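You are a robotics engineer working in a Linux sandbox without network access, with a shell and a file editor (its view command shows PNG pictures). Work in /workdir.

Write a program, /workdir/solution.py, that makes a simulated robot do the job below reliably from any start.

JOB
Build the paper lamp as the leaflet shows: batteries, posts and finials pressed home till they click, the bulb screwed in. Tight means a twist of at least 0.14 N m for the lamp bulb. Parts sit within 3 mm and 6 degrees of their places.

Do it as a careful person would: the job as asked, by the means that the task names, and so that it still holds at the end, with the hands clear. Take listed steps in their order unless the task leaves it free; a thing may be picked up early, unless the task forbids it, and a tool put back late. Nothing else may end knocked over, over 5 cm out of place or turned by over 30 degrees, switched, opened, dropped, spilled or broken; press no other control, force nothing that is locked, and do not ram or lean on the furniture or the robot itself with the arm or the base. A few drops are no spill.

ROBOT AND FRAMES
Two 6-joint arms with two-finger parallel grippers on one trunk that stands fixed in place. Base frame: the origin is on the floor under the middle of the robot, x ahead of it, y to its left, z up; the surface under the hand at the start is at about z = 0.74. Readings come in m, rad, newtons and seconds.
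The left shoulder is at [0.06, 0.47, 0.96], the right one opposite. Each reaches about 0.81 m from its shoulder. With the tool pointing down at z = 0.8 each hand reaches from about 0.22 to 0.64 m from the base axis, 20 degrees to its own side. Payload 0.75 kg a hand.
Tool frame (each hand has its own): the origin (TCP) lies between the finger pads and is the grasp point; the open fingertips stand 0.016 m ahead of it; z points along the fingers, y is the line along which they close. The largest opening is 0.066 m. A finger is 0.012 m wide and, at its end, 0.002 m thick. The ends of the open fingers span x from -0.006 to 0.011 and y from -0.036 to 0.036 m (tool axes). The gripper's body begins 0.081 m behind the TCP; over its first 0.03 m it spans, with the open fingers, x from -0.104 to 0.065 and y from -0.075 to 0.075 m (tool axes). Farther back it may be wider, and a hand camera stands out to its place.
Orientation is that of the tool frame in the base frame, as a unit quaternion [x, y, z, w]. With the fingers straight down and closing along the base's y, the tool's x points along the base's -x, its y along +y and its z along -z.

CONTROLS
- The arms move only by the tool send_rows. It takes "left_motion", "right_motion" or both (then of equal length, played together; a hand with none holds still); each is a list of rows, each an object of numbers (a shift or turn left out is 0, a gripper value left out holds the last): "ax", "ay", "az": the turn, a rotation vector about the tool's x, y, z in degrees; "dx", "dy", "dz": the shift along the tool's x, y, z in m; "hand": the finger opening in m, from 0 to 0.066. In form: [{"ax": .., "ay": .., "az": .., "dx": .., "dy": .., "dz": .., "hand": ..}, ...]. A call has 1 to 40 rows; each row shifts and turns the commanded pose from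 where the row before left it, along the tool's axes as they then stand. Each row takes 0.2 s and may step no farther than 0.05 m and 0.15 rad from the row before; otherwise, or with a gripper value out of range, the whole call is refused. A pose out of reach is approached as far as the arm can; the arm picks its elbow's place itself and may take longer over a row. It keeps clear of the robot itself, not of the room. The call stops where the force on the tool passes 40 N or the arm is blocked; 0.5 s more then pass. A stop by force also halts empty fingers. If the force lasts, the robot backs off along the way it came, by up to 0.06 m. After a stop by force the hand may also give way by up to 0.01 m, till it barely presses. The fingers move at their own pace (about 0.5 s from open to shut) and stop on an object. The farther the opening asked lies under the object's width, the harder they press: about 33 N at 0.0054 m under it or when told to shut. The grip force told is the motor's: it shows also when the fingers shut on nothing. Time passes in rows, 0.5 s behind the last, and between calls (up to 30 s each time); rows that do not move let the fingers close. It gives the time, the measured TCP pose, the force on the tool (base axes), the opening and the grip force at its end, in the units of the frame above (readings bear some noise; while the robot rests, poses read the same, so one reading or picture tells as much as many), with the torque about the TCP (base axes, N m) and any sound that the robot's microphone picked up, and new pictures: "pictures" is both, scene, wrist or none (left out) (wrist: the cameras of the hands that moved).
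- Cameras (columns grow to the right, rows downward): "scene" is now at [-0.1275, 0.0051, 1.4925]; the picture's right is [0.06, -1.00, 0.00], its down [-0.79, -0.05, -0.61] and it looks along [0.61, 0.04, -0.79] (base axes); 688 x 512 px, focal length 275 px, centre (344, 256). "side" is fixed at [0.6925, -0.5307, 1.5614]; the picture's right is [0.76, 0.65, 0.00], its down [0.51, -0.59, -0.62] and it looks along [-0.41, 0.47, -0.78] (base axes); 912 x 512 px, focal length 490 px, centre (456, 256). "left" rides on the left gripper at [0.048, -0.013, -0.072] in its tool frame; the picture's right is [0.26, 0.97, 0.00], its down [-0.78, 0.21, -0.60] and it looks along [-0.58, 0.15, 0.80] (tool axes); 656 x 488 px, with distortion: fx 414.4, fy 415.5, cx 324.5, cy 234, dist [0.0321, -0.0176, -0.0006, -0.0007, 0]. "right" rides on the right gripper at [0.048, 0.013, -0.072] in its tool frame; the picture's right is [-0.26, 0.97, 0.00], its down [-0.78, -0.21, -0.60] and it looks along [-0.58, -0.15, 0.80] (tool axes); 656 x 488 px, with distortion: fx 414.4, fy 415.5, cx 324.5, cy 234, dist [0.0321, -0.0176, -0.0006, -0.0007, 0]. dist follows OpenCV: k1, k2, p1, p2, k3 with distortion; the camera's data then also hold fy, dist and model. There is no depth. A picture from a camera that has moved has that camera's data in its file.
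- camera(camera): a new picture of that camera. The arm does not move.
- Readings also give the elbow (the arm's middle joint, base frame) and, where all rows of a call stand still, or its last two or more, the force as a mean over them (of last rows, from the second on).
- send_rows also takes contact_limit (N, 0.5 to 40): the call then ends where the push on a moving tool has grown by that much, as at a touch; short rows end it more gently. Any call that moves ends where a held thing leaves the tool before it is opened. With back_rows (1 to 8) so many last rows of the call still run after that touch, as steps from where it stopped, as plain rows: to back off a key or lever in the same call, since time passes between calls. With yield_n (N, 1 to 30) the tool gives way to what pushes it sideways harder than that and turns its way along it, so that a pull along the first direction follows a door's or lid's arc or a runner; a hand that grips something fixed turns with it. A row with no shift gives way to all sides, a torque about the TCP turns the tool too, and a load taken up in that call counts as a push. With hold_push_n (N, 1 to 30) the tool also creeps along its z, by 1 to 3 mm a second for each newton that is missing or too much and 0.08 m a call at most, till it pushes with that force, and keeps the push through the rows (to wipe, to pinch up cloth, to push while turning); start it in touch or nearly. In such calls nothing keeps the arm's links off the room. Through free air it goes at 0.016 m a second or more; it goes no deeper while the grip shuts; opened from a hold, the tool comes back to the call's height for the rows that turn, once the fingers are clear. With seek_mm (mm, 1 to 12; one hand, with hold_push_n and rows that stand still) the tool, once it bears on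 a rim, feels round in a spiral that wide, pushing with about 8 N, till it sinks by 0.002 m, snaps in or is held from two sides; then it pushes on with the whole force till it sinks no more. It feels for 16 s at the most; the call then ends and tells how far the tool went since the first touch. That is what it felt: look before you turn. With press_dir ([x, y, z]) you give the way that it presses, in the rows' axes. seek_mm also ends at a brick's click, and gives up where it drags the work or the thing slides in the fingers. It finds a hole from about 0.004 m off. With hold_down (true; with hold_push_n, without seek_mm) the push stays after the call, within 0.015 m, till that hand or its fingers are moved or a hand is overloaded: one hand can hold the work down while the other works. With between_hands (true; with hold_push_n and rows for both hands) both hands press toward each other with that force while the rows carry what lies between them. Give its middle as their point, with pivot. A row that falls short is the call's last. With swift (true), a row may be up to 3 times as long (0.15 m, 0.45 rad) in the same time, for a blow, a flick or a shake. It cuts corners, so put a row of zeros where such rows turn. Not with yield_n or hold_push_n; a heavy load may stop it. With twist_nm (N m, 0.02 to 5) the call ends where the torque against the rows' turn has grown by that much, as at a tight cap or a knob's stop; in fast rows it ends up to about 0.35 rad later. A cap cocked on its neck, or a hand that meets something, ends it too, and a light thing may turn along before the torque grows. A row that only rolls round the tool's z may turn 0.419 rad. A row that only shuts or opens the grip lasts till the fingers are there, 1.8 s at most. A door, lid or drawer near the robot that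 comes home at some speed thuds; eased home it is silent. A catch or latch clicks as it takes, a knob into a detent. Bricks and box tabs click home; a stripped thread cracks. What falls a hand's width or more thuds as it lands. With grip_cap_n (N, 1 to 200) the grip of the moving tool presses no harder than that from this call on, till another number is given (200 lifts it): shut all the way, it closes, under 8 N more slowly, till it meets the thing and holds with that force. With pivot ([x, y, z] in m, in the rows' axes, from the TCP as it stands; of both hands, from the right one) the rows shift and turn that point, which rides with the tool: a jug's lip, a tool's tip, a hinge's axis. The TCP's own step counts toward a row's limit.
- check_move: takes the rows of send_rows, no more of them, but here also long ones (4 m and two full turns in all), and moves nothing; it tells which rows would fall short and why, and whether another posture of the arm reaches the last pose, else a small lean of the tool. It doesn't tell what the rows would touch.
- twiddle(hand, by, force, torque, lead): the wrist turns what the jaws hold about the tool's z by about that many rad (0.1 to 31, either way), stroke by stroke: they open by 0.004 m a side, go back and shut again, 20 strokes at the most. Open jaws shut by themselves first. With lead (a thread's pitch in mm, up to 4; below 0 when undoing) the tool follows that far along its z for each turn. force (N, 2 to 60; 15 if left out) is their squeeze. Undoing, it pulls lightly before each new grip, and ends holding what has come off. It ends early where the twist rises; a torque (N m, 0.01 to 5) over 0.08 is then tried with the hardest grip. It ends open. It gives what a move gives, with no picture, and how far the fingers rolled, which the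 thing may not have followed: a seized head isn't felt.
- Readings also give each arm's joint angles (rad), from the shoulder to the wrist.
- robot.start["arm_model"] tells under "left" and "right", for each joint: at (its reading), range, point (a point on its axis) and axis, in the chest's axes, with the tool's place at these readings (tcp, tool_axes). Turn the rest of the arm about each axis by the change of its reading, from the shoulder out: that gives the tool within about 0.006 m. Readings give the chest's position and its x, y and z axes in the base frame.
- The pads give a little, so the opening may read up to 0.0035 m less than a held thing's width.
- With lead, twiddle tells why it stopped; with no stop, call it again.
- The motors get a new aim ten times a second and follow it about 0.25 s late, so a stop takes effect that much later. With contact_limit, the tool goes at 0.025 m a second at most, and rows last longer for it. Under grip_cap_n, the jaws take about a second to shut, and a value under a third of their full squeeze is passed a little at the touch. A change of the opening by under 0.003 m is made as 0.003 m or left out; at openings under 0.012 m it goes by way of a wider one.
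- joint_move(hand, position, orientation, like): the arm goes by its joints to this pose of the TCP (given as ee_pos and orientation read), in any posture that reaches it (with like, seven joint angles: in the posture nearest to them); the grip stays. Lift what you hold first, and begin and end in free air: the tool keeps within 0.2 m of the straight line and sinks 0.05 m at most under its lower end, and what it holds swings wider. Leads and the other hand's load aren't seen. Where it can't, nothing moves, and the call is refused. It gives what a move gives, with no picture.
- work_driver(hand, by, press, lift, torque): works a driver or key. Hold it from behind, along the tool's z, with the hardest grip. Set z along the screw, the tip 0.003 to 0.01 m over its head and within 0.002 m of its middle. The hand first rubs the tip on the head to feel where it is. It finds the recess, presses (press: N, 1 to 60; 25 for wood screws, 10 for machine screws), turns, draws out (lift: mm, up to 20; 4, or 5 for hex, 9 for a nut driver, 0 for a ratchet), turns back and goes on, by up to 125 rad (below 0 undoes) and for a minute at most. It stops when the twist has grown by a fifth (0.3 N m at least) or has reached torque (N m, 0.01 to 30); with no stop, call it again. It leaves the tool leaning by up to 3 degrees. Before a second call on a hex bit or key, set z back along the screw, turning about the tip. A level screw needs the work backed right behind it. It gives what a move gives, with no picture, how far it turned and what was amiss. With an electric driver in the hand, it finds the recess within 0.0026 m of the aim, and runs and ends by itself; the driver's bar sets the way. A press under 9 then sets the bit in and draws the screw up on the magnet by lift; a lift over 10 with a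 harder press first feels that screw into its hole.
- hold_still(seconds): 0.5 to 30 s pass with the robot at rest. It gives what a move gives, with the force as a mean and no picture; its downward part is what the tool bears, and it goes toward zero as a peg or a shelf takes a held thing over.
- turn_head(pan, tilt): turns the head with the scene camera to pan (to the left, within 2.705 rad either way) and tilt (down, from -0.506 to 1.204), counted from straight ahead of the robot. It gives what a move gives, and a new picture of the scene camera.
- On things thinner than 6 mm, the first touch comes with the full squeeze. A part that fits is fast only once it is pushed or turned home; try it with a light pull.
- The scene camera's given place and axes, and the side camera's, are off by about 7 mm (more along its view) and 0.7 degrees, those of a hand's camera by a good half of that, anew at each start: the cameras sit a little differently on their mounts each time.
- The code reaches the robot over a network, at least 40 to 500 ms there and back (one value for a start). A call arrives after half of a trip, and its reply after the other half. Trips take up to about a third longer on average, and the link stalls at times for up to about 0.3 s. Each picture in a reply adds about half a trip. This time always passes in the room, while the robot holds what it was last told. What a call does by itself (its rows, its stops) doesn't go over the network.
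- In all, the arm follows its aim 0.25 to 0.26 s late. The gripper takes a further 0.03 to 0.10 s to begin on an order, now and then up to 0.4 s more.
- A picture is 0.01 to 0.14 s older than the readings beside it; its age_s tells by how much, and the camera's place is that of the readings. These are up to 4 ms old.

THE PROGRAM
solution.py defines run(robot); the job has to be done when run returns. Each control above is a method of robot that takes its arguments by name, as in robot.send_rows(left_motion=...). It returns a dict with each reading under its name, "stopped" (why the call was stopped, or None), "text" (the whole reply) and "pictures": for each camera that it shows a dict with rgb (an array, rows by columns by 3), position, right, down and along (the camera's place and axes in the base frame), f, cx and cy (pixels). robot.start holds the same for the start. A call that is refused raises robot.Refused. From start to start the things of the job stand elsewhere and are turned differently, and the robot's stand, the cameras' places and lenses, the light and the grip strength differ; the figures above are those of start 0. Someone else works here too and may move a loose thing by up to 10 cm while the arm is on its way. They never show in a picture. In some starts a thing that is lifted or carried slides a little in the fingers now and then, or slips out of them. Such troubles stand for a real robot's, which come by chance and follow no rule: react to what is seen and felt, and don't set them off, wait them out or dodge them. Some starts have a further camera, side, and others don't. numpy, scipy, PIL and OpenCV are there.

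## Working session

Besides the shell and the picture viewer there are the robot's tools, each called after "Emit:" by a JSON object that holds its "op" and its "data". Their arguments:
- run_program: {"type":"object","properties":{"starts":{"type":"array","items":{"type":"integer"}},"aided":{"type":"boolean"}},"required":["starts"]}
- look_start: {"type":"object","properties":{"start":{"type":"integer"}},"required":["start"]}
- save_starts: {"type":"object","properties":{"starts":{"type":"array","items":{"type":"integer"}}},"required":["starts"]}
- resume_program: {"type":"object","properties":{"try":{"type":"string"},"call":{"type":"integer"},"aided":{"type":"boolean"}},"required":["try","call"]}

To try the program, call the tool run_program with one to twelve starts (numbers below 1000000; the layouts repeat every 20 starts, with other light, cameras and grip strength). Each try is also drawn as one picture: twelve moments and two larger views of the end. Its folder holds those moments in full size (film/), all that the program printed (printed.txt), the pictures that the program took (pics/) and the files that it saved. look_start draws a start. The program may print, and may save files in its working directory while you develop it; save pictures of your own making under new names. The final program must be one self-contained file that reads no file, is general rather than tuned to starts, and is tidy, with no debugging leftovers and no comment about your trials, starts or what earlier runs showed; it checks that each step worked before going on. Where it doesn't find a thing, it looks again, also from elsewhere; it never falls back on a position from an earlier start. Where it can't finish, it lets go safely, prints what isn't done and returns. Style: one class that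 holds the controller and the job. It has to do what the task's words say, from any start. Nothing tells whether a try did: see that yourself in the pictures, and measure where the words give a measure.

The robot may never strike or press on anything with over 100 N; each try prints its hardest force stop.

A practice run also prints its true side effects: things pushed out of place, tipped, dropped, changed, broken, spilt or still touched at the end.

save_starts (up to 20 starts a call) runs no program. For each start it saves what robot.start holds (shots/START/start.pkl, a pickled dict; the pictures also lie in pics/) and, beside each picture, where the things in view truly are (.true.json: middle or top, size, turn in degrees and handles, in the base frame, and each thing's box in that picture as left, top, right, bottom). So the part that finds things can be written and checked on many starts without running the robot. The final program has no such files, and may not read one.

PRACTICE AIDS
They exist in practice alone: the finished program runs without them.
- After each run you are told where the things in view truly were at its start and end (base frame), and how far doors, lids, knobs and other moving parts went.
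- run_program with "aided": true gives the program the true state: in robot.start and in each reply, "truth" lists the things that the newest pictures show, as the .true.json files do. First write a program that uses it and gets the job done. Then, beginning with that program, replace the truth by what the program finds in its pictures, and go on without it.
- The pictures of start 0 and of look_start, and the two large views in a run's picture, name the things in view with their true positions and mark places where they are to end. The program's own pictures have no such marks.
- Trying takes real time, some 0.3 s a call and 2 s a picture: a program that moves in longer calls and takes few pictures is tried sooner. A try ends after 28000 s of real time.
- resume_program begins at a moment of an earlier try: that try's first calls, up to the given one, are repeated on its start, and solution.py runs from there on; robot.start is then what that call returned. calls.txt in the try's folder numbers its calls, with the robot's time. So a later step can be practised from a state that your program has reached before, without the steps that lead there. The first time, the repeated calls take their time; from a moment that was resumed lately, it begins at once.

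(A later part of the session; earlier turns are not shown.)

```bash
cd /workdir && sed -n 361,720p src/job.py
```

```text
        self.park(giver)

    def over(self, arm, goal, height):
        """The pose of the tool that holds its part this high over the goal; a round part keeps its turn."""
        D = shift(0, 0, height) @ self.base.T @ goal
        if len(arm.held.model.ways) > 4:
            D[:3, :3] = upright(placed(arm.held))[:3, :3]
        return D @ inverse(arm.held.T)

    def press(self, arm, force):
        """Presses the held part straight down for a moment, and sees where that has left it."""
        self.play(arm, [arm.joints] * 4, rest=2, force=np.linspace(0.25, 1, 4) * force, free=False, tries=1)
        self.note('pressed', force, self.reply[arm.name + '_force'], self.reply[arm.name + '_wrist_torque'], self.clicked)
        self.relax(arm, REST_FORCE)
        self.loosen(self.base, variances(0.0005, 0.0005, 0, 0, 0, 0.004))
        self.see_held(arm, 0.0007, 0.02)

    def back_out(self, arm, goal, height):
        """Draws the held part straight up, till it is clear of the opening at this height."""
        self.note('RETRY')
        rise = height + 0.005 - min(self.misfit(arm.held, goal).above, height)
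        self.glide(arm, shift(0, 0, rise) @ arm.tool.T, step=0.004, free=False)
        self.see_held(arm, 0.0007, 0.03)

    def thread(self, arm, goal, height, stray):
        """Lowers the held part through the opening that it meets at this height, and tells whether it went in."""
        part, aside = arm.held, shift(*self.rng.normal(0, stray, 2), 0)
        for _ in range(2):
            if self.misfit(part, goal).askew > 0.25:
                raise RuntimeError(f'the {part.model.name} has turned in the jaws')
            self.glide(arm, self.over(arm, goal, height + 0.007), step=0.005, rest=1)
            self.see_held(arm)
            if self.misfit(part, goal).beside < 0.0015:
                break
        depth = np.clip(0.08 * height, 0.007, 0.012)
        self.glide(arm, *(aside @ self.over(arm, goal, height + way) for way in (0.0055, -depth)), step=0.002, rest=1, free=False)
        self.see_held(arm, 0.0007, 0.03)
        for force, least in ((5, -0.002), (9, 0.001)):
            fit = self.misfit(part, goal)
            if least < height - fit.corner < 0.005 and fit.beside < 0.003 and not self.clicked:
                self.press(arm, force)
        fit = self.misfit(part, goal)
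        if self.clicked or (fit.corner < height - 0.004 and fit.beside < 0.004 and fit.askew < 0.15):
            return True
        self.back_out(arm, goal, height)
        return False

    def put_in(self, arm, goal, slide):
        """Brings the held part over its seat, threads it in and sends it home."""
        kind = arm.held.model
        self.travel(arm, self.joints_for(arm, shift(0, 0, kind.hover + 0.022) @ self.base.T @ goal @ inverse(arm.held.T)))
        self.clicked = False
        self.watch(arm, goal)
        for height in sorted({kind.hover, kind.entry}, reverse=True):
            if not any(self.thread(arm, goal, height, 0.0004 * attempt) for attempt in range(5)):
                raise RuntimeError(f'the {kind.name} does not go in')
        if kind is BULB:
            return self.let_go(arm)
        self.send_home(arm, goal, slide)

    def straighten(self, arm, goal):
        """Brings the pads back in line with the seat, if they drag the part aside in it."""
        part, pads = arm.held, apply(arm.tool.T, PAD)
        miss = (apply(self.base.T @ self.nearest_way(part, goal) @ inverse(placed(part)), pads) - pads) * [1, 1, 0]
        if np.linalg.norm(miss) > 0.002:
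            self.note('STRAIGHTEN', miss * 1e3)
            self.glide(arm, shift(*miss) @ arm.tool.T, step=0.002, rest=1, free=False)

    def send_home(self, arm, goal, slide=0):
        """Lowers a part that has entered its seat to the bottom, presses it home, lets go and checks."""
        part, kind = arm.held, arm.held.model
        fit = self.misfit(part, goal)
        while fit.above > slide + (0.005 if kind.push else 0.002) and not self.clicked:
            step = min(fit.above - slide, 0.032)
            self.glide(arm, self.over(arm, goal, fit.above - step), step=0.004, rest=1, free=False)
            self.see_held(arm, 0.0007, 0.02)
            before, fit = fit, self.misfit(part, goal)
            if before.above - fit.above < 0.5 * step or fit.beside > 0.005:
                break
        for force in np.array([1, 1.3, 1.6, 1.9]) * kind.push if kind.push else (4, 8):
            if not fit.inside or (self.clicked if kind.push else fit.above < 0.001 + 1.4 * slide):
                break
            if kind.push:
                self.straighten(arm, goal)
            self.press(arm, force)
            fit = self.misfit(part, goal)
        if not self.clicked and not fit.inside:
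            self.back_out(arm, goal, kind.hover)
            raise RuntimeError(f'the {kind.name} does not go down')
        self.let_go(arm)
        part.loose, part.origin, part.pushes = False, part.T, part.pushes + 1
        seated = variances([0.001] * 3, [0.01] * 3)
        part.astray = not self.borne_out(self.pin_down(self.arms, part, [(0.85, self.base.T @ goal, seated)], seated), part, 0.25)

    def is_home(self, part, seat):
        fit = self.misfit(part, seat)
        if part.model is BULB or not fit.inside:
            return False
        if part.model.push:
            return part.clicked or (part.pushes > 1 and fit.above < 0.0008)
        return fit.above < 0.002 + 0.0003 * part.pushes and fit.beside < 0.003 and fit.askew < 0.08

    def fix(self, part, seat):
        """Enters a part as built in."""
        part.T, part.parent, part.done = self.nearest_way(part, seat), self.base, True
        self.doubt(part, variances([0.0003] * 3, [0.004] * 3))
        self.note('DONE', part.model.name)

    def swing(self, arm, T, bulb, width, margin, steps=18, aside=np.zeros(3)):
        """Joint readings that swing the tool from T clockwise round the socket, and a little aside, as far as the arm gets."""
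        things, path = self.surroundings(arm, [bulb], other_arm=False), []
        for step in range(steps):
            turn = self.base.T @ pose(rz(-0.14 * step)) @ inverse(self.base.T)
            q = self.joints_for(arm, shift(*(aside * min(step / 4, 1))) @ turn @ T)
            if slack(q) < margin or self.clearance(arm, q, things, fingers_skin(width)) < 0.006:
                break
            if path and np.abs(q - path[-1]).max() > 0.45:
                break
            path.append(q)
        return path

    def stroke(self, arm, bulb, steps, place):
        """Turns the bulb once, bearing down and drawing the base back to its place. Tells the twist at the end, friction and all."""
        path = self.swing(arm, arm.tool.T, bulb, BULB.width, 0.04, steps, np.clip(place - self.base.T[:3, 3], -0.002, 0.002) * [1, 1, 0])
        if len(path) < 4:
            raise RuntimeError('there is no room to turn the bulb')
        reply = self.play(arm, [arm.joints] * 2 + path, rest=3, force=5, free=False)
        torque = np.array(reply[arm.name + '_wrist_torque'])
        twist = torque @ (UP - forward(arm.side, arm.joints)[:3, 2]) / 2
        self.note('stroke', len(path), twist, reply[arm.name + '_force'], torque, arm.width, 'q2', min(q[2] for q in path), 'base', self.base.T[:2, 3], logm(self.base.T[:3, :3])[2])
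        return None if reply['stopped'] else twist

    def screw_in(self, bulb, seat):
        """Turns the bulb stroke by stroke till the pads slip on it against a twist well beyond what is asked."""
        bulb.T, bulb.parent, bulb.loose = shift(0, 0, self.misfit(bulb, seat).above) @ seat, self.base, False
        starts = [(sum(min(q[2] / NEARLY_STRAIGHT, 1) for q in self.swing(arm, placed(bulb) @ grip, bulb, BULB.opening, 0.18))
                   - 6 * np.hypot(*grip[:2, 2]), arm, grip)
                  for arm in self.arms for _, first in BULB_TURNING_GRIPS for grip in BULB.ways @ first]
        _, arm, grip = max(starts, key=lambda start: start[0] + self.rng.normal(0, self.setbacks))
        self.park(self.other(arm))
        self.doubt(bulb, variances(0.0005, 0.0005, 0.0015, 0.02, 0.02, 0.001))
        self.grasp(arm, bulb, grip)
        twists, tight, place = [], 0, self.base.T[:3, 3]
        for _ in range(36):
            steps = 8 if tight or self.misfit(bulb, seat).above < 0.0006 else 18
            twist = self.stroke(arm, bulb, steps, place)
            self.relax(arm)
            self.send(arm, [{'hand': BULB.opening}])
            if twist is not None:
                twists.append(twist)
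                usual = np.median(twists[:max(len(twists) - 1 - tight, 1)]) if len(twists) > 3 else 0.15
                tight = tight + 1 if twist > min(usual, 0.25) + 0.17 else 0
                start = self.base.T @ shift(*bulb.T[:3, 3]) @ grip
                self.play(arm, self.swing(arm, start, bulb, BULB.opening, 0.05, steps)[::-2] or [arm.joints], rest=1)
            self.loosen(self.base, variances(0.0015, 0.0015, 0, 0, 0, 0.03))
            self.loosen(bulb, variances(0, 0, 0.0015, 0.003, 0.003, 0))
            self.look(arm, focus=[self.base, bulb])
            if tight >= 2 and self.misfit(bulb, seat).above < 0.0025 + 0.0005 * (tight - 2):
                self.let_go(arm)
                return self.fix(bulb, seat)
            self.settle(arm, self.base.T @ shift(*bulb.T[:3, 3]) @ grip)
            if not self.shut(arm, BULB):
                bulb.astray = True
                raise RuntimeError('the jaws missed the bulb')
        raise RuntimeError('the bulb does not get tight')

    def base_way(self, goal):
        """The poses of the base as it is first slid and then turned to the goal."""
        slid = pose(self.base.T[:3, :3], goal[:3, 3])
        return [self.base.T, slid, slid @ nudge(offset(slid, goal) / 2), goal]

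    def better_place(self):
        """A pose near the base's first one that brings the far panel within easier reach, if there is need and room."""
        ease, now = self.panel_ease(self.base.T), logm(self.base.T[:3, :3])[2]
        self.note('ease', ease)
        if ease > 0.22:
            return None
        built = [part for part in self.parts if rides_on(part, self.base)]
        things, skin = self.surroundings(self.left, built + self.fixtures[:1], other_arm=False), shell(BASE.boxes, 0.012)
        goals = [(ease + 0.02, None)]
        for (x, y), turn in product(BASE_SHIFTS, np.arange(-4, 6) * 0.092):
            goal = pose(rz(turn), (x, y, self.base.T[2, 3]))
            room = min(gap(moved(T, skin), things) for T in self.base_way(goal)[1:])
            if room > 0.005:
                effort = np.linalg.norm((goal - self.base.T)[:2, 3]) + 0.1 * abs(turn - now)
                goals.append((min(self.panel_ease(goal), 0.32) - effort + 3 * min(room, 0.015) - 0.045, goal))
        return max(goals, key=lambda option: option[0])[1]

    def base_holds(self, goal):
        """The ways to hold the base on its way. The arm bears it best with the elbow well bent, and not bending further."""
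        things = self.surroundings(self.left, [self.base], other_arm=False)
        for arm, grip in [(arm, G) for arm in self.arms if arm.held is None for _, grip in BASE.grips for G in BASE.ways @ grip]:
            stops = np.array([self.joints_for(arm, T @ grip) for T in self.base_way(goal)])
            if min(map(slack, stops)) > 24 * self.margin and np.ptp(stops, axis=0).max() < 1.5:
                best = self.best_pose(arm, [self.base.T @ grip], BASE, 0.0, things, self.margin)
                if best is not None:
                    bending = np.maximum(np.diff(stops[1:, 2]) + 0.005, 0).sum()
                    yield Record(merit=best[0] + 3 * min(*stops[:, 2], 1.0) - 15 * bending, arm=arm, grip=grip)

    def make_room(self):
        """Shifts and turns the base a little while the far panel is out of easy reach."""
        for _ in range(3):
            goal = self.better_place()
            if goal is None:
                return
            self.note('ROOM', goal[:3, 3], logm(goal[:3, :3]), self.panel_ease(goal))
            hold = max(self.base_holds(goal), key=lambda hold: hold.merit, default=None)
            if hold is None:
                raise RuntimeError('the base is out of reach')
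            self.note('HOLD', hold.arm.name, hold.grip[:3, 2], *[self.joints_for(hold.arm, T @ hold.grip).round(2) for T in self.base_way(goal)])
            self.move_base(hold.arm, hold.grip, goal)

    def move_base(self, arm, grip, goal):
        """Takes the base by its socket, slides it, and turns it with most of its weight off the mat."""
        self.park(self.other(arm))
        self.grasp(arm, self.base, grip)
        way, up = self.base_way(goal), shift(0, 0, 0.003)
        _, slid, _, end = way @ inverse(self.base.T) @ arm.tool.T
        self.base.astray = True
        for T, pull in ((slid, 3), (up @ slid, 6), (up @ end, 6), (end, 0)):
            for _ in range(3):
                if not self.glide(arm, T, step=0.003, rest=2, force=-pull, free=False, tries=1)['stopped']:
                    break
            self.note('carried', (T - arm.tool.T)[:3, 3] * 1e3, logm(T[:3, :3] @ arm.tool.T[:3, :3].T), self.reply[arm.name + '_force'])
        self.base.T = goal
        self.let_go(arm)
        self.find_base(*way[::-1])

    # ------------------------------------------------------------ the job

    def attempt(self, step, *arguments):
        """Does a step, and tells whether it went through."""
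        try:
            step(*arguments)
            return True
        except (RuntimeError, np.linalg.LinAlgError, self.robot.Refused) as trouble:
            print(f'Setback: {trouble}.')
            self.note('SETBACK', trouble)
            return False

    def free_hands(self, seat=None):
        """Opens jaws that have nothing to carry."""
        for arm in self.arms:
            arm.course = []
            if self.has_dropped(arm):
                arm.held.astray = True
            if arm.jaws is not None:
                if arm.held is None or arm.held.astray or (seat is not None and self.misfit(arm.held, seat).inside):
                    self.let_go(arm)

    def advance(self, kind, seat):
        """Does the next step toward getting a part of this kind into the seat, from wherever things are."""
        self.free_hands(seat)
        for part in self.parts[1:]:
            if not part.done:
                self.loosen(part, 0.1 * variances(part.model.play))
        if self.base.astray:
            self.find_base()
        for part in [part for part in self.parts if part.astray]:
            self.find_again(part, seat)
        spare = [part for part in self.parts if part.model is kind and not part.done]
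        for arm in self.arms:
            if arm.held is not None:
                if kind is BULB and self.setbacks < 3:
                    self.make_room()
                return self.carry_on(arm, seat)
        for part in spare:
            if self.is_home(part, seat):
                return self.fix(part, seat)
            if self.misfit(part, seat).inside:
                return self.screw_in(part, seat) if kind is BULB else self.push_again(part, seat)
        plans = [plan for part in spare for plan in self.plans(part, self.holds_on(part), seat, self.margin)]
        if not plans:
            self.search_for(kind)
            for part in self.parts:
                part.astray = part.loose and self.setbacks in (2, 7) and (part.model is kind or self.setbacks > 2)
            raise RuntimeError(f'no {kind.name} is within reach')
        plan = max(plans, key=lambda plan: plan.merit)
        self.note('TAKE', kind.name, plan.part.T[:3, 3], plan.hold.arm.name, 'z', plan.hold.grip[:3, 2], 'at', apply(plan.hold.grip, PAD), plan.step.func.__name__, plan.merit)
        self.take(plan.hold.arm, plan.part, plan.hold.grip)
        self.lift(plan.hold.arm)

    def carry_on(self, arm, seat):
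        """Does the best next step with the part in the hand."""
        plans = self.plans(arm.held, [Record(merit=0, arm=arm, grip=inverse(arm.held.T))], seat, 0.0)
        arm.stuck += 1
        if not plans:
            self.inspect(arm)
            raise RuntimeError(f'no way leads on with the {arm.held.model.name}')
        plan = max(plans, key=lambda plan: plan.merit)
        self.note('STEP', plan.step.func.__name__, arm.name, plan.merit, plan.step.args[-1] if plan.step.func == self.put_in else '')
        plan.step()

    def push_again(self, part, seat):
        """Grips a part that is in its seat but not home and pushes it on; if that is no use, takes it out."""
        hold = max(self.holds_on(part), key=lambda hold: hold.merit, default=None)
        if hold is None:
            raise RuntimeError(f'the {part.model.name} is not home and cannot be gripped')
        self.note('AGAIN', part.model.name, part.pushes)
        goal, part.loose = self.nearest_way(part, seat), False
        self.take(hold.arm, part, hold.grip)
        if part.pushes > 2:
            part.pushes = 0
            return self.lift(hold.arm)
        self.watch(hold.arm, goal)
        self.send_home(hold.arm, goal)

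    def built(self, kind):
        return sum(part.model is kind and part.done for part in self.parts)

    def install(self, kind, number):
        self.setbacks = 0
        for _ in range(45):
            self.setbacks += not self.attempt(self.advance, kind, kind.seats[number])
            if self.built(kind) > number:
                return
            if self.setbacks > 12:
                break
        raise RuntimeError(f'{kind.name} {number + 1} could not be put in')

    def put_away(self, arm):
        """Lays the held part back where it came from, or else on a free spot of the mat."""
        part, hold = arm.held, Record(arm=arm, grip=inverse(arm.held.T))
        things = self.surroundings(arm, other_arm=False)
        for T in [part.origin, *self.resting_places(part)]:
            for _, rest in self.layings(hold, part.model, T, things):
                if self.attempt(self.lay_down, arm, rest) or arm.held is None or self.has_dropped(arm):
                    return

    def assemble(self):
        self.survey()
        self.attempt(self.make_room)
        for kind in STEPS:
            for number in range(len(kind.seats)):
                self.install(kind, number)

    def build(self):
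        """Does the job, and leaves the hands empty and clear."""
        finished = self.attempt(self.assemble)
        self.attempt(self.free_hands)
        for arm in self.arms:
            if arm.held is not None:
                self.attempt(self.put_away, arm)
        self.attempt(self.free_hands)
        for arm in self.arms:
            if self.base is not None:
                self.attempt(self.park, arm)
        missing = [f'{len(kind.seats) - self.built(kind)} x {kind.name}' for kind in STEPS if self.built(kind) < len(kind.seats)]
        print('The lamp is built.' if finished else f'Not put in: {", ".join(missing)}.')
```

```bash
cd /workdir && cat src/model.py src/ways.py src/dev.py src/full.py
```

```text
# The kit's frame has its origin under the middle of the base, on top of the mat; x points away from the robot.
def box(x, y, z, sx, sy, sz, rounding=0.0):
    """A rounded box for keeping clear of: its middle, its inner half sizes and its rounding."""
    return [x, y, z, sx / 2 - rounding, sy / 2 - rounding, sz / 2 - rounding, rounding]


def model(name, solids, boxes, play=(0.001, 0.001, 0.001, 0.01, 0.01, 0.01), **traits):
    """A kind of thing: its looks, its boxes and its traits.

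    A part has so much play in its holder. Lying about, it shows so much area of its colour within the radius of
    its heart, and has one of its rests: an attitude, the heart's height, and turns about the vertical."""
    return Record(**vars(shape(solids)), name=name, boxes=np.array(boxes), play=play, **traits)


CORNERS = np.array([(1, 1), (1, -1), (-1, 1), (-1, -1)])
FLUSH = 0.0001
POST_STANDS = [(-0.155, 0.15 + 0.065 * k) for k in range(4)]
PANEL_STANDS = [(-0.16, -0.15 - 0.06 * k) for k in range(4)]
RINGS = [(-0.155, 0.07, 0.013, 0.0075, 0.012), (-0.155, 0.015, 0.013, 0.0075, 0.012), (-0.155, -0.06, 0.015, 0.0072, 0.014)]
RAILS = [(0.0, 0.178), (0.0, 0.262)]
TABLE_TOP, BASE_TOP, SOCKET_TOP, PITCH = -0.004, 0.03, 0.045, 0.06
WELLS = [(0.038, 0.018), (0.038, -0.018)]
LYING, ALL_WAYS = ry(np.pi / 2), np.arange(24) * np.pi / 12
LEAFLET = pose(ry(0.45), (0.125, 0, 0))
PLATFORM = box(-0.132, 0, 0.616, 0.6, 1.4, 0.4, 0.02)

GROUND = model('ground', [
    block(0.2, 0, 0.93, 1.1, -0.03, TABLE_TOP, 'table', traced=False),
    block(-0.07, 0, 0.34, 0.82, -0.014, 0, 'mat', spacing=0.004137),
], [box(0.2, 0, -0.1 + TABLE_TOP, 1.1, 1.6, 0.2), box(-0.07, 0, -0.05, 0.34, 0.82, 0.1), box(0, 0.6, 0.04, 0.5, 0.3, 0.1)])

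HOLDERS = model('holders', [
    *(block(x, y, 0.032, 0.032, -0.002, 0.018, 'pine') for x, y in POST_STANDS),
    *(block(x, y, 0.12, 0.016, -0.002, 0.02, 'pine') for x, y in PANEL_STANDS),
    *(block(x, y, 0.16, 0.01, -0.002, 0.012, 'pine') for x, y in RAILS),
    *(lathe(x, y, [(outer, -0.002), (outer, top)], 'pine') for x, y, outer, _, top in RINGS),
    *(lathe(x, y, [(inner, 0), (inner, top + FLUSH)], 'hole') for x, y, _, inner, top in RINGS),
], [*(box(x, y, 0.009, 0.032, 0.032, 0.018) for x, y in POST_STANDS),
    *(box(x, y, 0.01, 0.12, 0.016, 0.02) for x, y in PANEL_STANDS),
    *(box(x, y, 0.006, 0.16, 0.01, 0.012) for x, y in RAILS),
    *(box(x, y, 0, a * outer, b * outer, 2 * top, 0.003) for x, y, outer, _, top in RINGS for a, b in ((2, 1.2), (1.2, 2)))])

BASE = model('base', [
    block(0, 0, 0.152, 0.152, 0, BASE_TOP, 'wood'),
    block(0, 0, 0.162, 0.162, 0, 0.009, 'wood'),
    *(block(x, y, 0.0126, 0.0126, 0.02, BASE_TOP + FLUSH, 'hole') for x, y in CORNERS * PITCH),
    *(lathe(x, y, [(0.0074, 0.02), (0.0074, BASE_TOP + FLUSH)], 'hole') for x, y in WELLS),
    lathe(0, 0, [(0.013, 0.02), (0.013, SOCKET_TOP)], 'white'),
    lathe(0, 0, [(0.0071, 0.02), (0.0071, SOCKET_TOP + FLUSH)], 'steel'),
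    block(0.0223, 0, 0.0095, 0.05, 0.02, BASE_TOP + FLUSH, 'label'),
], [box(0, 0, 0.015, 0.152, 0.152, 0.03), box(0, 0, 0.0045, 0.162, 0.162, 0.009), box(0, 0, 0.03, 0.026, 0.026, 0.03, 0.004)],
    play=[0.001, 0.001, 0.0001, 0.0005, 0.0005, 0.005], heart=(0, 0, 0.03))


def rail(a, b):
    """One of the four rails that form a post's grooves, which flare at the top."""
    return loft([rectangle(a * inner, a * 0.01, b * inner, b * 0.01, z)
                 for inner, z in ((0.0028, 0.017), (0.0028, 0.14), (0.005, 0.151))], 'wood')


POST = model('post', [
    loft([rectangle(-half, half, -half, half, z) for half, z in ((0.0045, 0.0005), (0.006, 0.0025), (0.006, 0.018))], 'wood'),
    *(rail(a, b) for a, b in CORNERS),
    block(0, 0, 0.01, 0.01, 0.017, 0.151, 'wood'),
    *(block(0, 0, *sides, 0.018, 0.14, 'hole', traced=False) for sides in ((0.0194, 0.0056), (0.0056, 0.0194))),
    lathe(0, 0, [(0.0039, 0.15), (0.0039, 0.1715), (0.002, 0.175)], 'wood', sides=16),
], [box(0, 0, 0.009, 0.012, 0.012, 0.018), box(0, 0, 0.084, 0.02, 0.02, 0.134), box(0, 0, 0.16, 0.008, 0.008, 0.03, 0.004)],
    play=[0.0003, 0.0003, 0.0003, 0.01, 0.01, 0.01], colour='wood', heart=(0, 0, 0.084), area=0.0035, radius=0.092,
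    rests=[(LYING, 0.01, ALL_WAYS)])

PANEL = model('panel', [
    *(block(a * 0.0495, 0, 0.009, 0.005, 0, 0.134, 'wood') for a in (-1, 1)),
    *(block(0, 0, 0.104, 0.005, z, z + 0.0065, 'wood') for z in (0, 0.1275)),
    block(0, 0, 0.1, 0.002, 0.004, 0.13, 'paper', traced=False),
], [box(0, 0, 0.067, 0.108, 0.005, 0.134)],
    play=[0.001, 0.0005, 0.0003, 0.02, 0.001, 0.004], heart=(0, 0, 0.067), radius=0.055, rests=[(np.eye(3), 0.067, [0])])

BARS = [(0.0607, 0, 0.0306, 0.152), (-0.0607, 0, 0.0306, 0.152), (0, 0.0607, 0.152, 0.0306), (0, -0.0607, 0.152, 0.0306)]
FRAME = model('frame', [
    *(block(*bar, 0, 0.012, 'wood') for bar in BARS),
    *(lathe(x, y, [(0.0047, 0.006), (0.0047, 0.012 + FLUSH)], 'hole', sides=16) for x, y in CORNERS * PITCH),
], [box(x, y, 0.006, sx, sy, 0.012) for x, y, sx, sy in BARS],
    play=[0.002, 0.002, 0.0002, 0.001, 0.001, 0.01], colour='wood', heart=(0, 0, 0.006), area=0.016, radius=0.108,
    rests=[(np.eye(3), 0.006, ALL_WAYS / 4), (np.eye(3), 0.018, ALL_WAYS / 4)])

BATTERY = model('battery', [
    lathe(0, 0, [(0.0068, 0), (0.0068, 0.0357)], 'green'),
    lathe(0, 0, [(0.0068, 0.0357), (0.0068, 0.0488)], 'copper'),
], [box(0, 0, 0.025, 0.014, 0.014, 0.05, 0.005)],
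    colour='green', heart=(0, 0, 0.0185), area=0.0005, radius=0.032,
    rests=[(LYING, 0.007, ALL_WAYS), (np.eye(3), 0.0185, [0])])

BULB = model('bulb', [
    lathe(0, 0, [(0.0062, 0.001), (0.0062, 0.0136)], 'steel'),
    lathe(0, 0, [(0.0075, 0.0136), (0.0188, 0.0397), (0.0202, 0.046), (0.0196, 0.0578), (0.0139, 0.0658), (0.004, 0.07)], 'white'),
], [box(0, 0, 0.05, 0.04, 0.04, 0.04, 0.02), box(0, 0, 0.032, 0.03, 0.03, 0.03, 0.015), box(0, 0, 0.012, 0.014, 0.014, 0.024, 0.005)],
    colour='white', heart=(0, 0, 0.045), area=0.0015, radius=0.045,
    rests=[(ry(1.274), 0.0185, ALL_WAYS), (LYING, 0.02, ALL_WAYS), (np.eye(3), 0.046, [0])])

FINIAL = model('finial', [
    lathe(0, 0, [(0.0088, 0), (0.0088, 0.018), (0.006, 0.0212)], 'brass'),
    lathe(0, 0, [(0.0042, -FLUSH), (0.0042, 0.01)], 'hole', traced=False),
], [box(0, 0, 0.0105, 0.018, 0.018, 0.021, 0.006)],
    colour='brass', heart=(0, 0, 0.0103), area=0.00035, radius=0.014,
    rests=[(np.eye(3), 0.0103, [0]), (LYING, 0.009, ALL_WAYS), (rx(np.pi), 0.0109, [0])])

ROOF = model('roof', [
    block(0, 0, 0.088, 0.088, 0, 0.008, 'wood', traced=False),
    loft([rectangle(-half, half, -half, half, z) for half, z in ((0.049, 0.0078), (0.049, 0.0102), (0.016, 0.023))], 'wood'),
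    lathe(0, 0, [(0.0079, 0.022), (0.0079, 0.041)], 'brass'),
    lathe(0, 0, [(0.0079, 0.04), (0.0099, 0.0418), (0.0099, 0.0424), (0.008, 0.044)], 'brass'),
], [box(0, 0, 0.006, 0.098, 0.098, 0.012), box(0, 0, 0.009, 0.075, 0.075, 0.018), box(0, 0, 0.012, 0.048, 0.048, 0.024),
    box(0, 0, 0.034, 0.018, 0.018, 0.02, 0.006)],
    colour='wood', heart=(0, 0, 0.012), area=0.008, radius=0.07,
    rests=[(np.eye(3), 0.012, ALL_WAYS / 4)])

STOCK = [(FRAME, 1), (ROOF, 1), (POST, 4), (BULB, 1), (BATTERY, 2), (FINIAL, 4)]
STEPS = [BATTERY, BULB, POST, PANEL, FRAME, FINIAL, ROOF]
LAYOUT = [(BASE, pose()), (FRAME, shift(0, 0.22, 0.012)), *((POST, shift(x, y, 0.001)) for x, y in POST_STANDS),
          *((PANEL, pose(rx(-0.04), (x, y - 0.0005, 0))) for x, y in PANEL_STANDS)]


def finger(side):
    """A finger in the tool's frame, when the hand is shut."""
    def section(x0, x1, y0, y1, z):
        return rectangle(x0, x1, side * y0, side * y1, z)
    tip, middle = (-0.0015, 0.0086, 0.0, 0.002, 0.0159), (-0.016, 0.0167, 0.004, 0.0198, -0.025)
    root = [(-0.017, 0.0177, 0.0035, 0.0208, -0.0249), (-0.029, 0.034, 0.003, 0.021, -0.06), (-0.029, 0.034, 0.003, 0.021, -0.08)]
    return model('finger', [loft([section(*tip), section(*middle)], 'finger', spacing=0.00113),
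                            loft([section(*ring) for ring in root], 'finger', traced=False)],
                 [box(0.0025, side * 0.003, 0.01, 0.014, 0.006, 0.012), box(0.002, side * 0.007, -0.003, 0.023, 0.011, 0.014),
                  box(0.0005, side * 0.011, -0.018, 0.032, 0.016, 0.016), box(0.001, side * 0.013, -0.054, 0.056, 0.02, 0.056, 0.004)])


FINGERS = [finger(-1), finger(1)]
GRIPPER_BOXES = [box(0.002, 0, -0.097, 0.064, 0.15, 0.034), box(-0.083, 0, -0.115, 0.046, 0.046, 0.046, 0.008),
                 box(-0.045, 0, -0.125, 0.05, 0.036, 0.03), box(0, 0, -0.165, 0.07, 0.07, 0.14, 0.025),
                 box(0.048, 0, -0.081, 0.036, 0.052, 0.03, 0.008)]
GRIPPER = model('gripper', [block(x, y, 2 * (a + r), 2 * (b + r), z - c - r, z + c + r, 'finger', traced=False)
                            for x, y, z, a, b, c, r in GRIPPER_BOXES], GRIPPER_BOXES)


# ---------------------------------------------------------------- keeping clear

def shell(boxes, spacing, margin=0.0):
    """Spheres (x, y, z, radius) that cover the skin of rounded boxes."""
    spheres = []
    for *middle, a, b, c, rounding in boxes:
        halves = np.array([a, b, c])
        counts = np.where(halves < 0.25 * spacing, 1, np.ceil(2 * halves / spacing) + 1).astype(int)
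        grid = np.stack(np.meshgrid(*(np.linspace(-1, 1, n) * (n > 1) for n in counts)), -1).reshape(-1, 3)
        grid = grid[((np.abs(grid) == 1) | (counts == 1)).any(1)]
        spheres.append(np.c_[middle + grid * halves, np.full(len(grid), rounding + (halves * (counts == 1)).max() + margin)])
    return np.vstack(spheres)


def finger_skin():
    """Points on the finger that lies toward the tool's y, when the hand is shut."""
    sections = np.array([(-0.075, -0.024, 0.028, 0.003, 0.022), (-0.05, -0.028, 0.032, 0.003, 0.022),
                         (-0.025, -0.016, 0.0175, 0.004, 0.02), (0.016, -0.002, 0.009, 0.0, 0.0025)])
    points = []
    for z in (0.016, 0.011, 0.006, 0.0, -0.007, -0.015, -0.025, -0.037, -0.05, -0.065):
        x0, x1, y0, y1 = (np.interp(z, sections[:, 0], column) for column in sections[:, 1:].T)
        points += [(x, y, z, 0.0) for x in np.linspace(x0, x1, 3 if z > -0.02 else 5) for y in (y0, y1)]
    return np.array(points)


FINGER_SKIN, GRIPPER_SKIN = finger_skin(), shell(GRIPPER_BOXES, 0.019, margin=0.004)


def fingers_skin(width):
    one = FINGER_SKIN + [0, width / 2, 0, 0]
    return np.vstack([one, one * [1, -1, 1, 1]])


def hand_boxes(T, width):
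    return [(T, GRIPPER.boxes)] + [(T @ shift(0, side * width / 2, 0), one.boxes) for side, one in zip((-1, 1), FINGERS)]


def moved(T, spheres):
    return np.c_[apply(T, spheres[:, :3]), spheres[:, 3]]


def obstacles(placements):
    """Gathers pairs of a pose and its boxes for quick measuring."""
    axes = np.concatenate([np.tile(T[:3, :3], (len(boxes), 1, 1)) for T, boxes in placements])
    middle = np.vstack([apply(T, np.asarray(boxes)[:, :3]) for T, boxes in placements])
    sizes = np.vstack([np.asarray(boxes)[:, 3:] for _, boxes in placements])
    extent = np.einsum('mij,mj->mi', np.abs(axes), sizes[:, :3]) + sizes[:, 3:]
    return Record(axes=axes, origin=np.einsum('mi,mij->mj', middle, axes), half=sizes[:, :3], rounding=sizes[:, 3],
                  low=middle - extent, high=middle + extent)


def gap(spheres, things, enough=0.05):
    """The least distance between the spheres and the obstacles, up to what is enough."""
    centres, radii = spheres[:, :3], spheres[:, 3:]
    near = ((things.low < (centres + radii).max(0) + enough) & (things.high > (centres - radii).min(0) - enough)).all(1)
    if not near.any():
        return enough
    out = np.abs(centres @ things.axes[near] - things.origin[near, None]) - things.half[near, None]
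    x, y, z = out.transpose(2, 0, 1)
    outside = np.sqrt(np.maximum(x, 0) ** 2 + np.maximum(y, 0) ** 2 + np.maximum(z, 0) ** 2)
    distance = outside + np.minimum(np.maximum(np.maximum(x, y), z), 0) - things.rounding[near, None] - radii.T
    return min(distance.min(), enough)


# ---------------------------------------------------------------- how the parts are handled

PAD = np.array([0.003, 0.0, 0.011])
BACK = 0.04
TENTHS = np.arange(24) / 10


def grips(spots, leans, headings=(0.0,), rolls=(0.0,)):
    """Poses of the tool on a part, each with its merit. A spot is (x, y, z, how deep in the jaws, merit)."""
    return [(merit - min(2 * abs(roll), 1.2), pose(R, (x, y, z) - R @ [PAD[0], 0, depth])) for x, y, z, depth, merit in spots
            for heading in headings for lean in leans for roll in rolls
            for R in (tool_axes(heading, lean) @ rz(roll), tool_axes(heading, lean) @ rz(roll + np.pi))]


def handling(kind, turns, seats, entry, **traits):
    """Tells how a part is gripped and put in.

    It looks the same in so many turns about its axis. It is free of its holder at lift above its rest. It enters
    the lamp at entry above its seat, is clear of it from hover and can't fall out below secure. Pressed with push, it clicks. It may be let go
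    at one of slides above its seat where the hand has no room lower down. It may be laid down in the first lays of
    its rests; with none it goes from hand to hand."""
    vars(kind).update(
        dict(twist=0.012, squeeze=200, push=0, lift=0.03, hover=entry, secure=entry - 0.003, span=0.0, lays=1, askew=0.15, slides=(0,)),
        **traits, entry=entry, ways=np.array([pose(rz(2 * np.pi * k / turns)) for k in range(turns)]),
        seats=[seat if np.ndim(seat) == 2 else shift(*seat) for seat in seats])


handling(BATTERY, 24, [(x, y, 0.01) for x, y in WELLS], 0.02, width=0.0136, opening=0.024, push=14, askew=0.3,
         grips=grips([(0, 0, 0.04, 0.0115, 0)], TENTHS[5:12])
         + grips([(0, 0, z, 0.0115, 0) for z in (0.009, 0.025, 0.041)], TENTHS[12::2])
         + grips([(0, 0, z, 0.0135, -1) for z in (0.005, 0.045)], TENTHS[9:23:2])
         + grips([(0, 0, 0.025, 0.0115, -1.5)], [np.pi / 2], rolls=[np.pi / 2]))
handling(BULB, 24, [(0, 0, 0.0306)], 0.0145, width=0.04, opening=0.052, squeeze=20, askew=0.55, twist=0.04,
         grips=grips([(0, 0, 0.049, 0.009, 0)], TENTHS[5:12])
         + grips([(0, 0, 0.049, 0.009, 0)], TENTHS[2::3], rolls=(-0.6, -0.3, 0, 0.3, 0.6)))
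handling(POST, 4, [(x, y, 0.014) for x, y in CORNERS[[1, 0, 3, 2]] * PITCH], 0.016, width=0.02, opening=0.034, push=12, lift=0.035,
         grips=grips([(0, 0, z, 0.007, -15 * (z - 0.05)) for z in (0.05, 0.07, 0.09, 0.11, 0.13)], TENTHS[8:17]), lays=0)
handling(PANEL, 2, [pose(rz(turn)) @ shift(0, PITCH, BASE_TOP) for turn in (-np.pi / 2, 0, np.pi, np.pi / 2)], 0.135,
         width=0.005, opening=0.02, hover=0.159, secure=0.06, lift=0.035, span=0.054, lays=0, slides=(0, 0.011, 0.022),
         grips=grips([(x, 0, 0.127, 0.011, -25 * abs(x)) for x in (0, 0.015, 0.034, -0.015, -0.028, -0.04)], TENTHS[2:14]))
handling(FRAME, 4, [(0, 0, 0.1652)], 0.024, width=0.0306, opening=0.046, span=0.06, lays=0,
         grips=grips([(0, y, 0.006, depth, merit) for y in (-0.0607, 0.0607) for depth, merit in ((0.007, 0), (0.012, -1))], TENTHS[5:11]))
handling(FINIAL, 24, [(x, y, 0.1772) for x, y in CORNERS * PITCH], 0.012, width=0.0176, opening=0.03, push=12, lays=2,
         grips=grips([(0, 0, 0.0115, 0.01, 0)], np.r_[TENTHS[2:11], TENTHS[11::2]]))
handling(ROOF, 4, [(0, 0, 0.1694)], 0.008, width=0.0175, opening=0.034, span=0.044,
         grips=grips([(0, 0, 0.0325, 0.0115, 0)], TENTHS[3:11], ALL_WAYS[:6]))
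# The base is gripped across the flats of its ten-sided socket.
handling(BASE, 10, [], 0.0, width=0.026, opening=0.04, grips=grips([(0, 0, 0.039, 0.011, 0)], TENTHS[4:12], [np.pi / 10]))
FAR_PANEL_GRIPS = grips([(0.034, 0, 0.127, 0.011, 0), (0, 0, 0.143, 0.011, -0.08)], [1.0]) + grips([(0, 0, 0.149, 0.011, -0.16)], [1.2])
BASE_SHIFTS = [(x, y) for x in (0, -0.014, -0.028, -0.039) for y in (-0.012, 0, 0.012)]
BULB_TURNING_GRIPS = BULB.grips[:14]
BATTERY_BY_ITS_ENDS = Record(width=0.05, opening=0.062, squeeze=20)


def jaws_for(kind, grip):
    """What tells the width of the part, the opening for it and the squeeze in this grip."""
    return BATTERY_BY_ITS_ENDS if kind is BATTERY and abs(grip[2, 1]) > 0.9 else kind
import sys, time, pickle, os, traceback
cv2.setNumThreads(1)
np.set_printoptions(precision=4,suppress=True,linewidth=220)
def fmt(x):
    if isinstance(x,(float,np.floating)): return f'{x:.4g}'
    if isinstance(x,np.ndarray): return np.array2string(x,precision=4,separator=' ')
    return str(x)
LIMIT=2700
class Spy:
    def __init__(s,r): s.r=r; s.n=0; s.b=None
    def __getattr__(s,k):
        f=getattr(s.r,k)
        if k in('start','Refused') or not callable(f): return f
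        def g(**a):
            s.n+=1; s.last=r=f(**a)
            if s.b is not None:
                s.b.clock=r.get('clock',s.b.clock)
                extra=[l for l in r.get('text','').split('\n') if l.strip() and not l.startswith(('left_','right_','chest','head','clock','left joints','right joints'))]
                if k in('camera','joint_move','turn_head'): extra=[l for l in extra if 'heard' in l or 'stop' in l]
                extra=[l for l in extra if 'stops so far' not in l]
                if extra: s.b.note('REPLY',k,'|'.join(extra)[:260])
            return r
        return g
class Dev(LampBuilder):
    def __init__(self,robot):
        self.out=open('dev.txt','w',buffering=1); self.log=[]; self.clock=0; self.calls=0; self.shot=0; self.t0=time.time(); self.overlays=True; self.pending=None
        super().__init__(Spy(robot)); self.robot.b=self
    def note(self,*a): print(f'[{self.robot.n} {self.clock:.0f}]',*map(fmt,a),file=self.out)
    def note_misfit(self,kind,D):
        s=(self.robot.n,kind.name,D[:3,3].round(5).tolist())
        if np.hypot(*D[:2,3])<0.02 and s!=vars(self).get('last_misfit'): self.note('misfit',kind.name,(D[:3,3]*1e3).round(1),(logm(D[:3,:3])*1e3).round(0))
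        self.last_misfit=s
    def note_play(self,arm,path,free): self.pending=dict(path=np.array(path),free=free,learnt=arm.learnt.copy())
    def send(self,arm,rows,**o):
        q0=arm.joints.copy(); aim=arm.aim.copy(); pend,self.pending=self.pending,None
        r=super().send(arm,rows,**o); self.reply=r
        self.log.append(dict(h=arm.name,n=self.robot.n,q0=q0,aim0=aim,rows=rows,q=arm.joints.copy(),o=o,T=arm.tool.T.copy(),play=pend,r={k:v for k,v in r.items() if k!='pictures'}))
        return r
    def measure_mount(self,arm):
        r=super().measure_mount(arm); self.note('mount',arm.name,support(r)[0],(offset(arm.mount,arm.camera.T)*1e3).round(1)); return r
    def snap(self,arm):
        v=super().snap(arm); v.call=self.robot.n; return v
    def register(self,views,focus=()):
        T0=[v.arm.tool.T.copy() for v in views]; F0=[p.T.copy() for p in focus]
        r=super().register(views,focus); self.shot+=1
        self.note('see',self.shot,*[f'{v.arm.name[0]} {(offset(T,v.arm.tool.T)*1e3).round(1).tolist()}' for v,T in zip(views,T0)],'%.2f/%d'%support(r),*[f'{p.model.name} {"%.2f/%d"%support(r,[p])} {(offset(T,p.T)*1e3).round(1).tolist()}' for p,T in zip(focus,F0)])
        if self.overlays:
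            for seen in r.sights: cv2.imwrite(f'see{self.shot:03d}_{seen.view.arm.name}.jpg',draw(seen,1.5),[1,85])
        self.log.append(dict(shot=self.shot,views=[dict(call=v.call,h=v.arm.name,C=placed(v.camera),bodies=[(b.model.name,placed(b)) for b in self.bodies()]) for i,v in enumerate(views)]))
        return r
    def save(self):
        import resource
        self.note('cpu',time.process_time(),'real',time.time()-self.t0,'MB',resource.getrusage(0).ru_maxrss//1024)
        pickle.dump(self.log,open('log.pkl','wb'))
    def checkpoint(self,name):
        self.calls=self.robot.n
        d={k:v for k,v in vars(self).items() if k not in('robot','out','log')}
        models={id(m):k for k,m in globals().items() if isinstance(m,Record) and hasattr(m,'boxes')}; models.update({id(m):f'FINGERS[{i}]' for i,m in enumerate(FINGERS)})
        class P(pickle.Pickler):
            def persistent_id(s,o): return models.get(id(o))
        with open(f'state_{name}.pkl','wb') as f: P(f).dump(d)
        self.note('CHECKPOINT',name,'call',self.calls)
    def advance(self,kind,seat):
        if self.clock>LIMIT: raise TimeoutError('dev limit')
        self.checkpoint(str(self.robot.n)); return super().advance(kind,seat)
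    @classmethod
    def restore(cls,robot,path):
        class U(pickle.Unpickler):
            def persistent_load(s,k): return eval(k)
        self=cls.__new__(cls); vars(self).update(U(open(path,'rb')).load())
        for arm in self.arms: vars(arm).setdefault('drift',np.inf)
        self.robot=Spy(robot); self.robot.n=self.calls; self.robot.b=self; self.out=open('dev.txt','w',buffering=1); self.log=[]; self.t0=time.time()
        return self
def guarded(b,f):
    try: f(b)
    except Exception: b.note(traceback.format_exc()); print(traceback.format_exc()[-300:])
    b.save()
def run(robot): guarded(Dev(robot),Dev.build)
```

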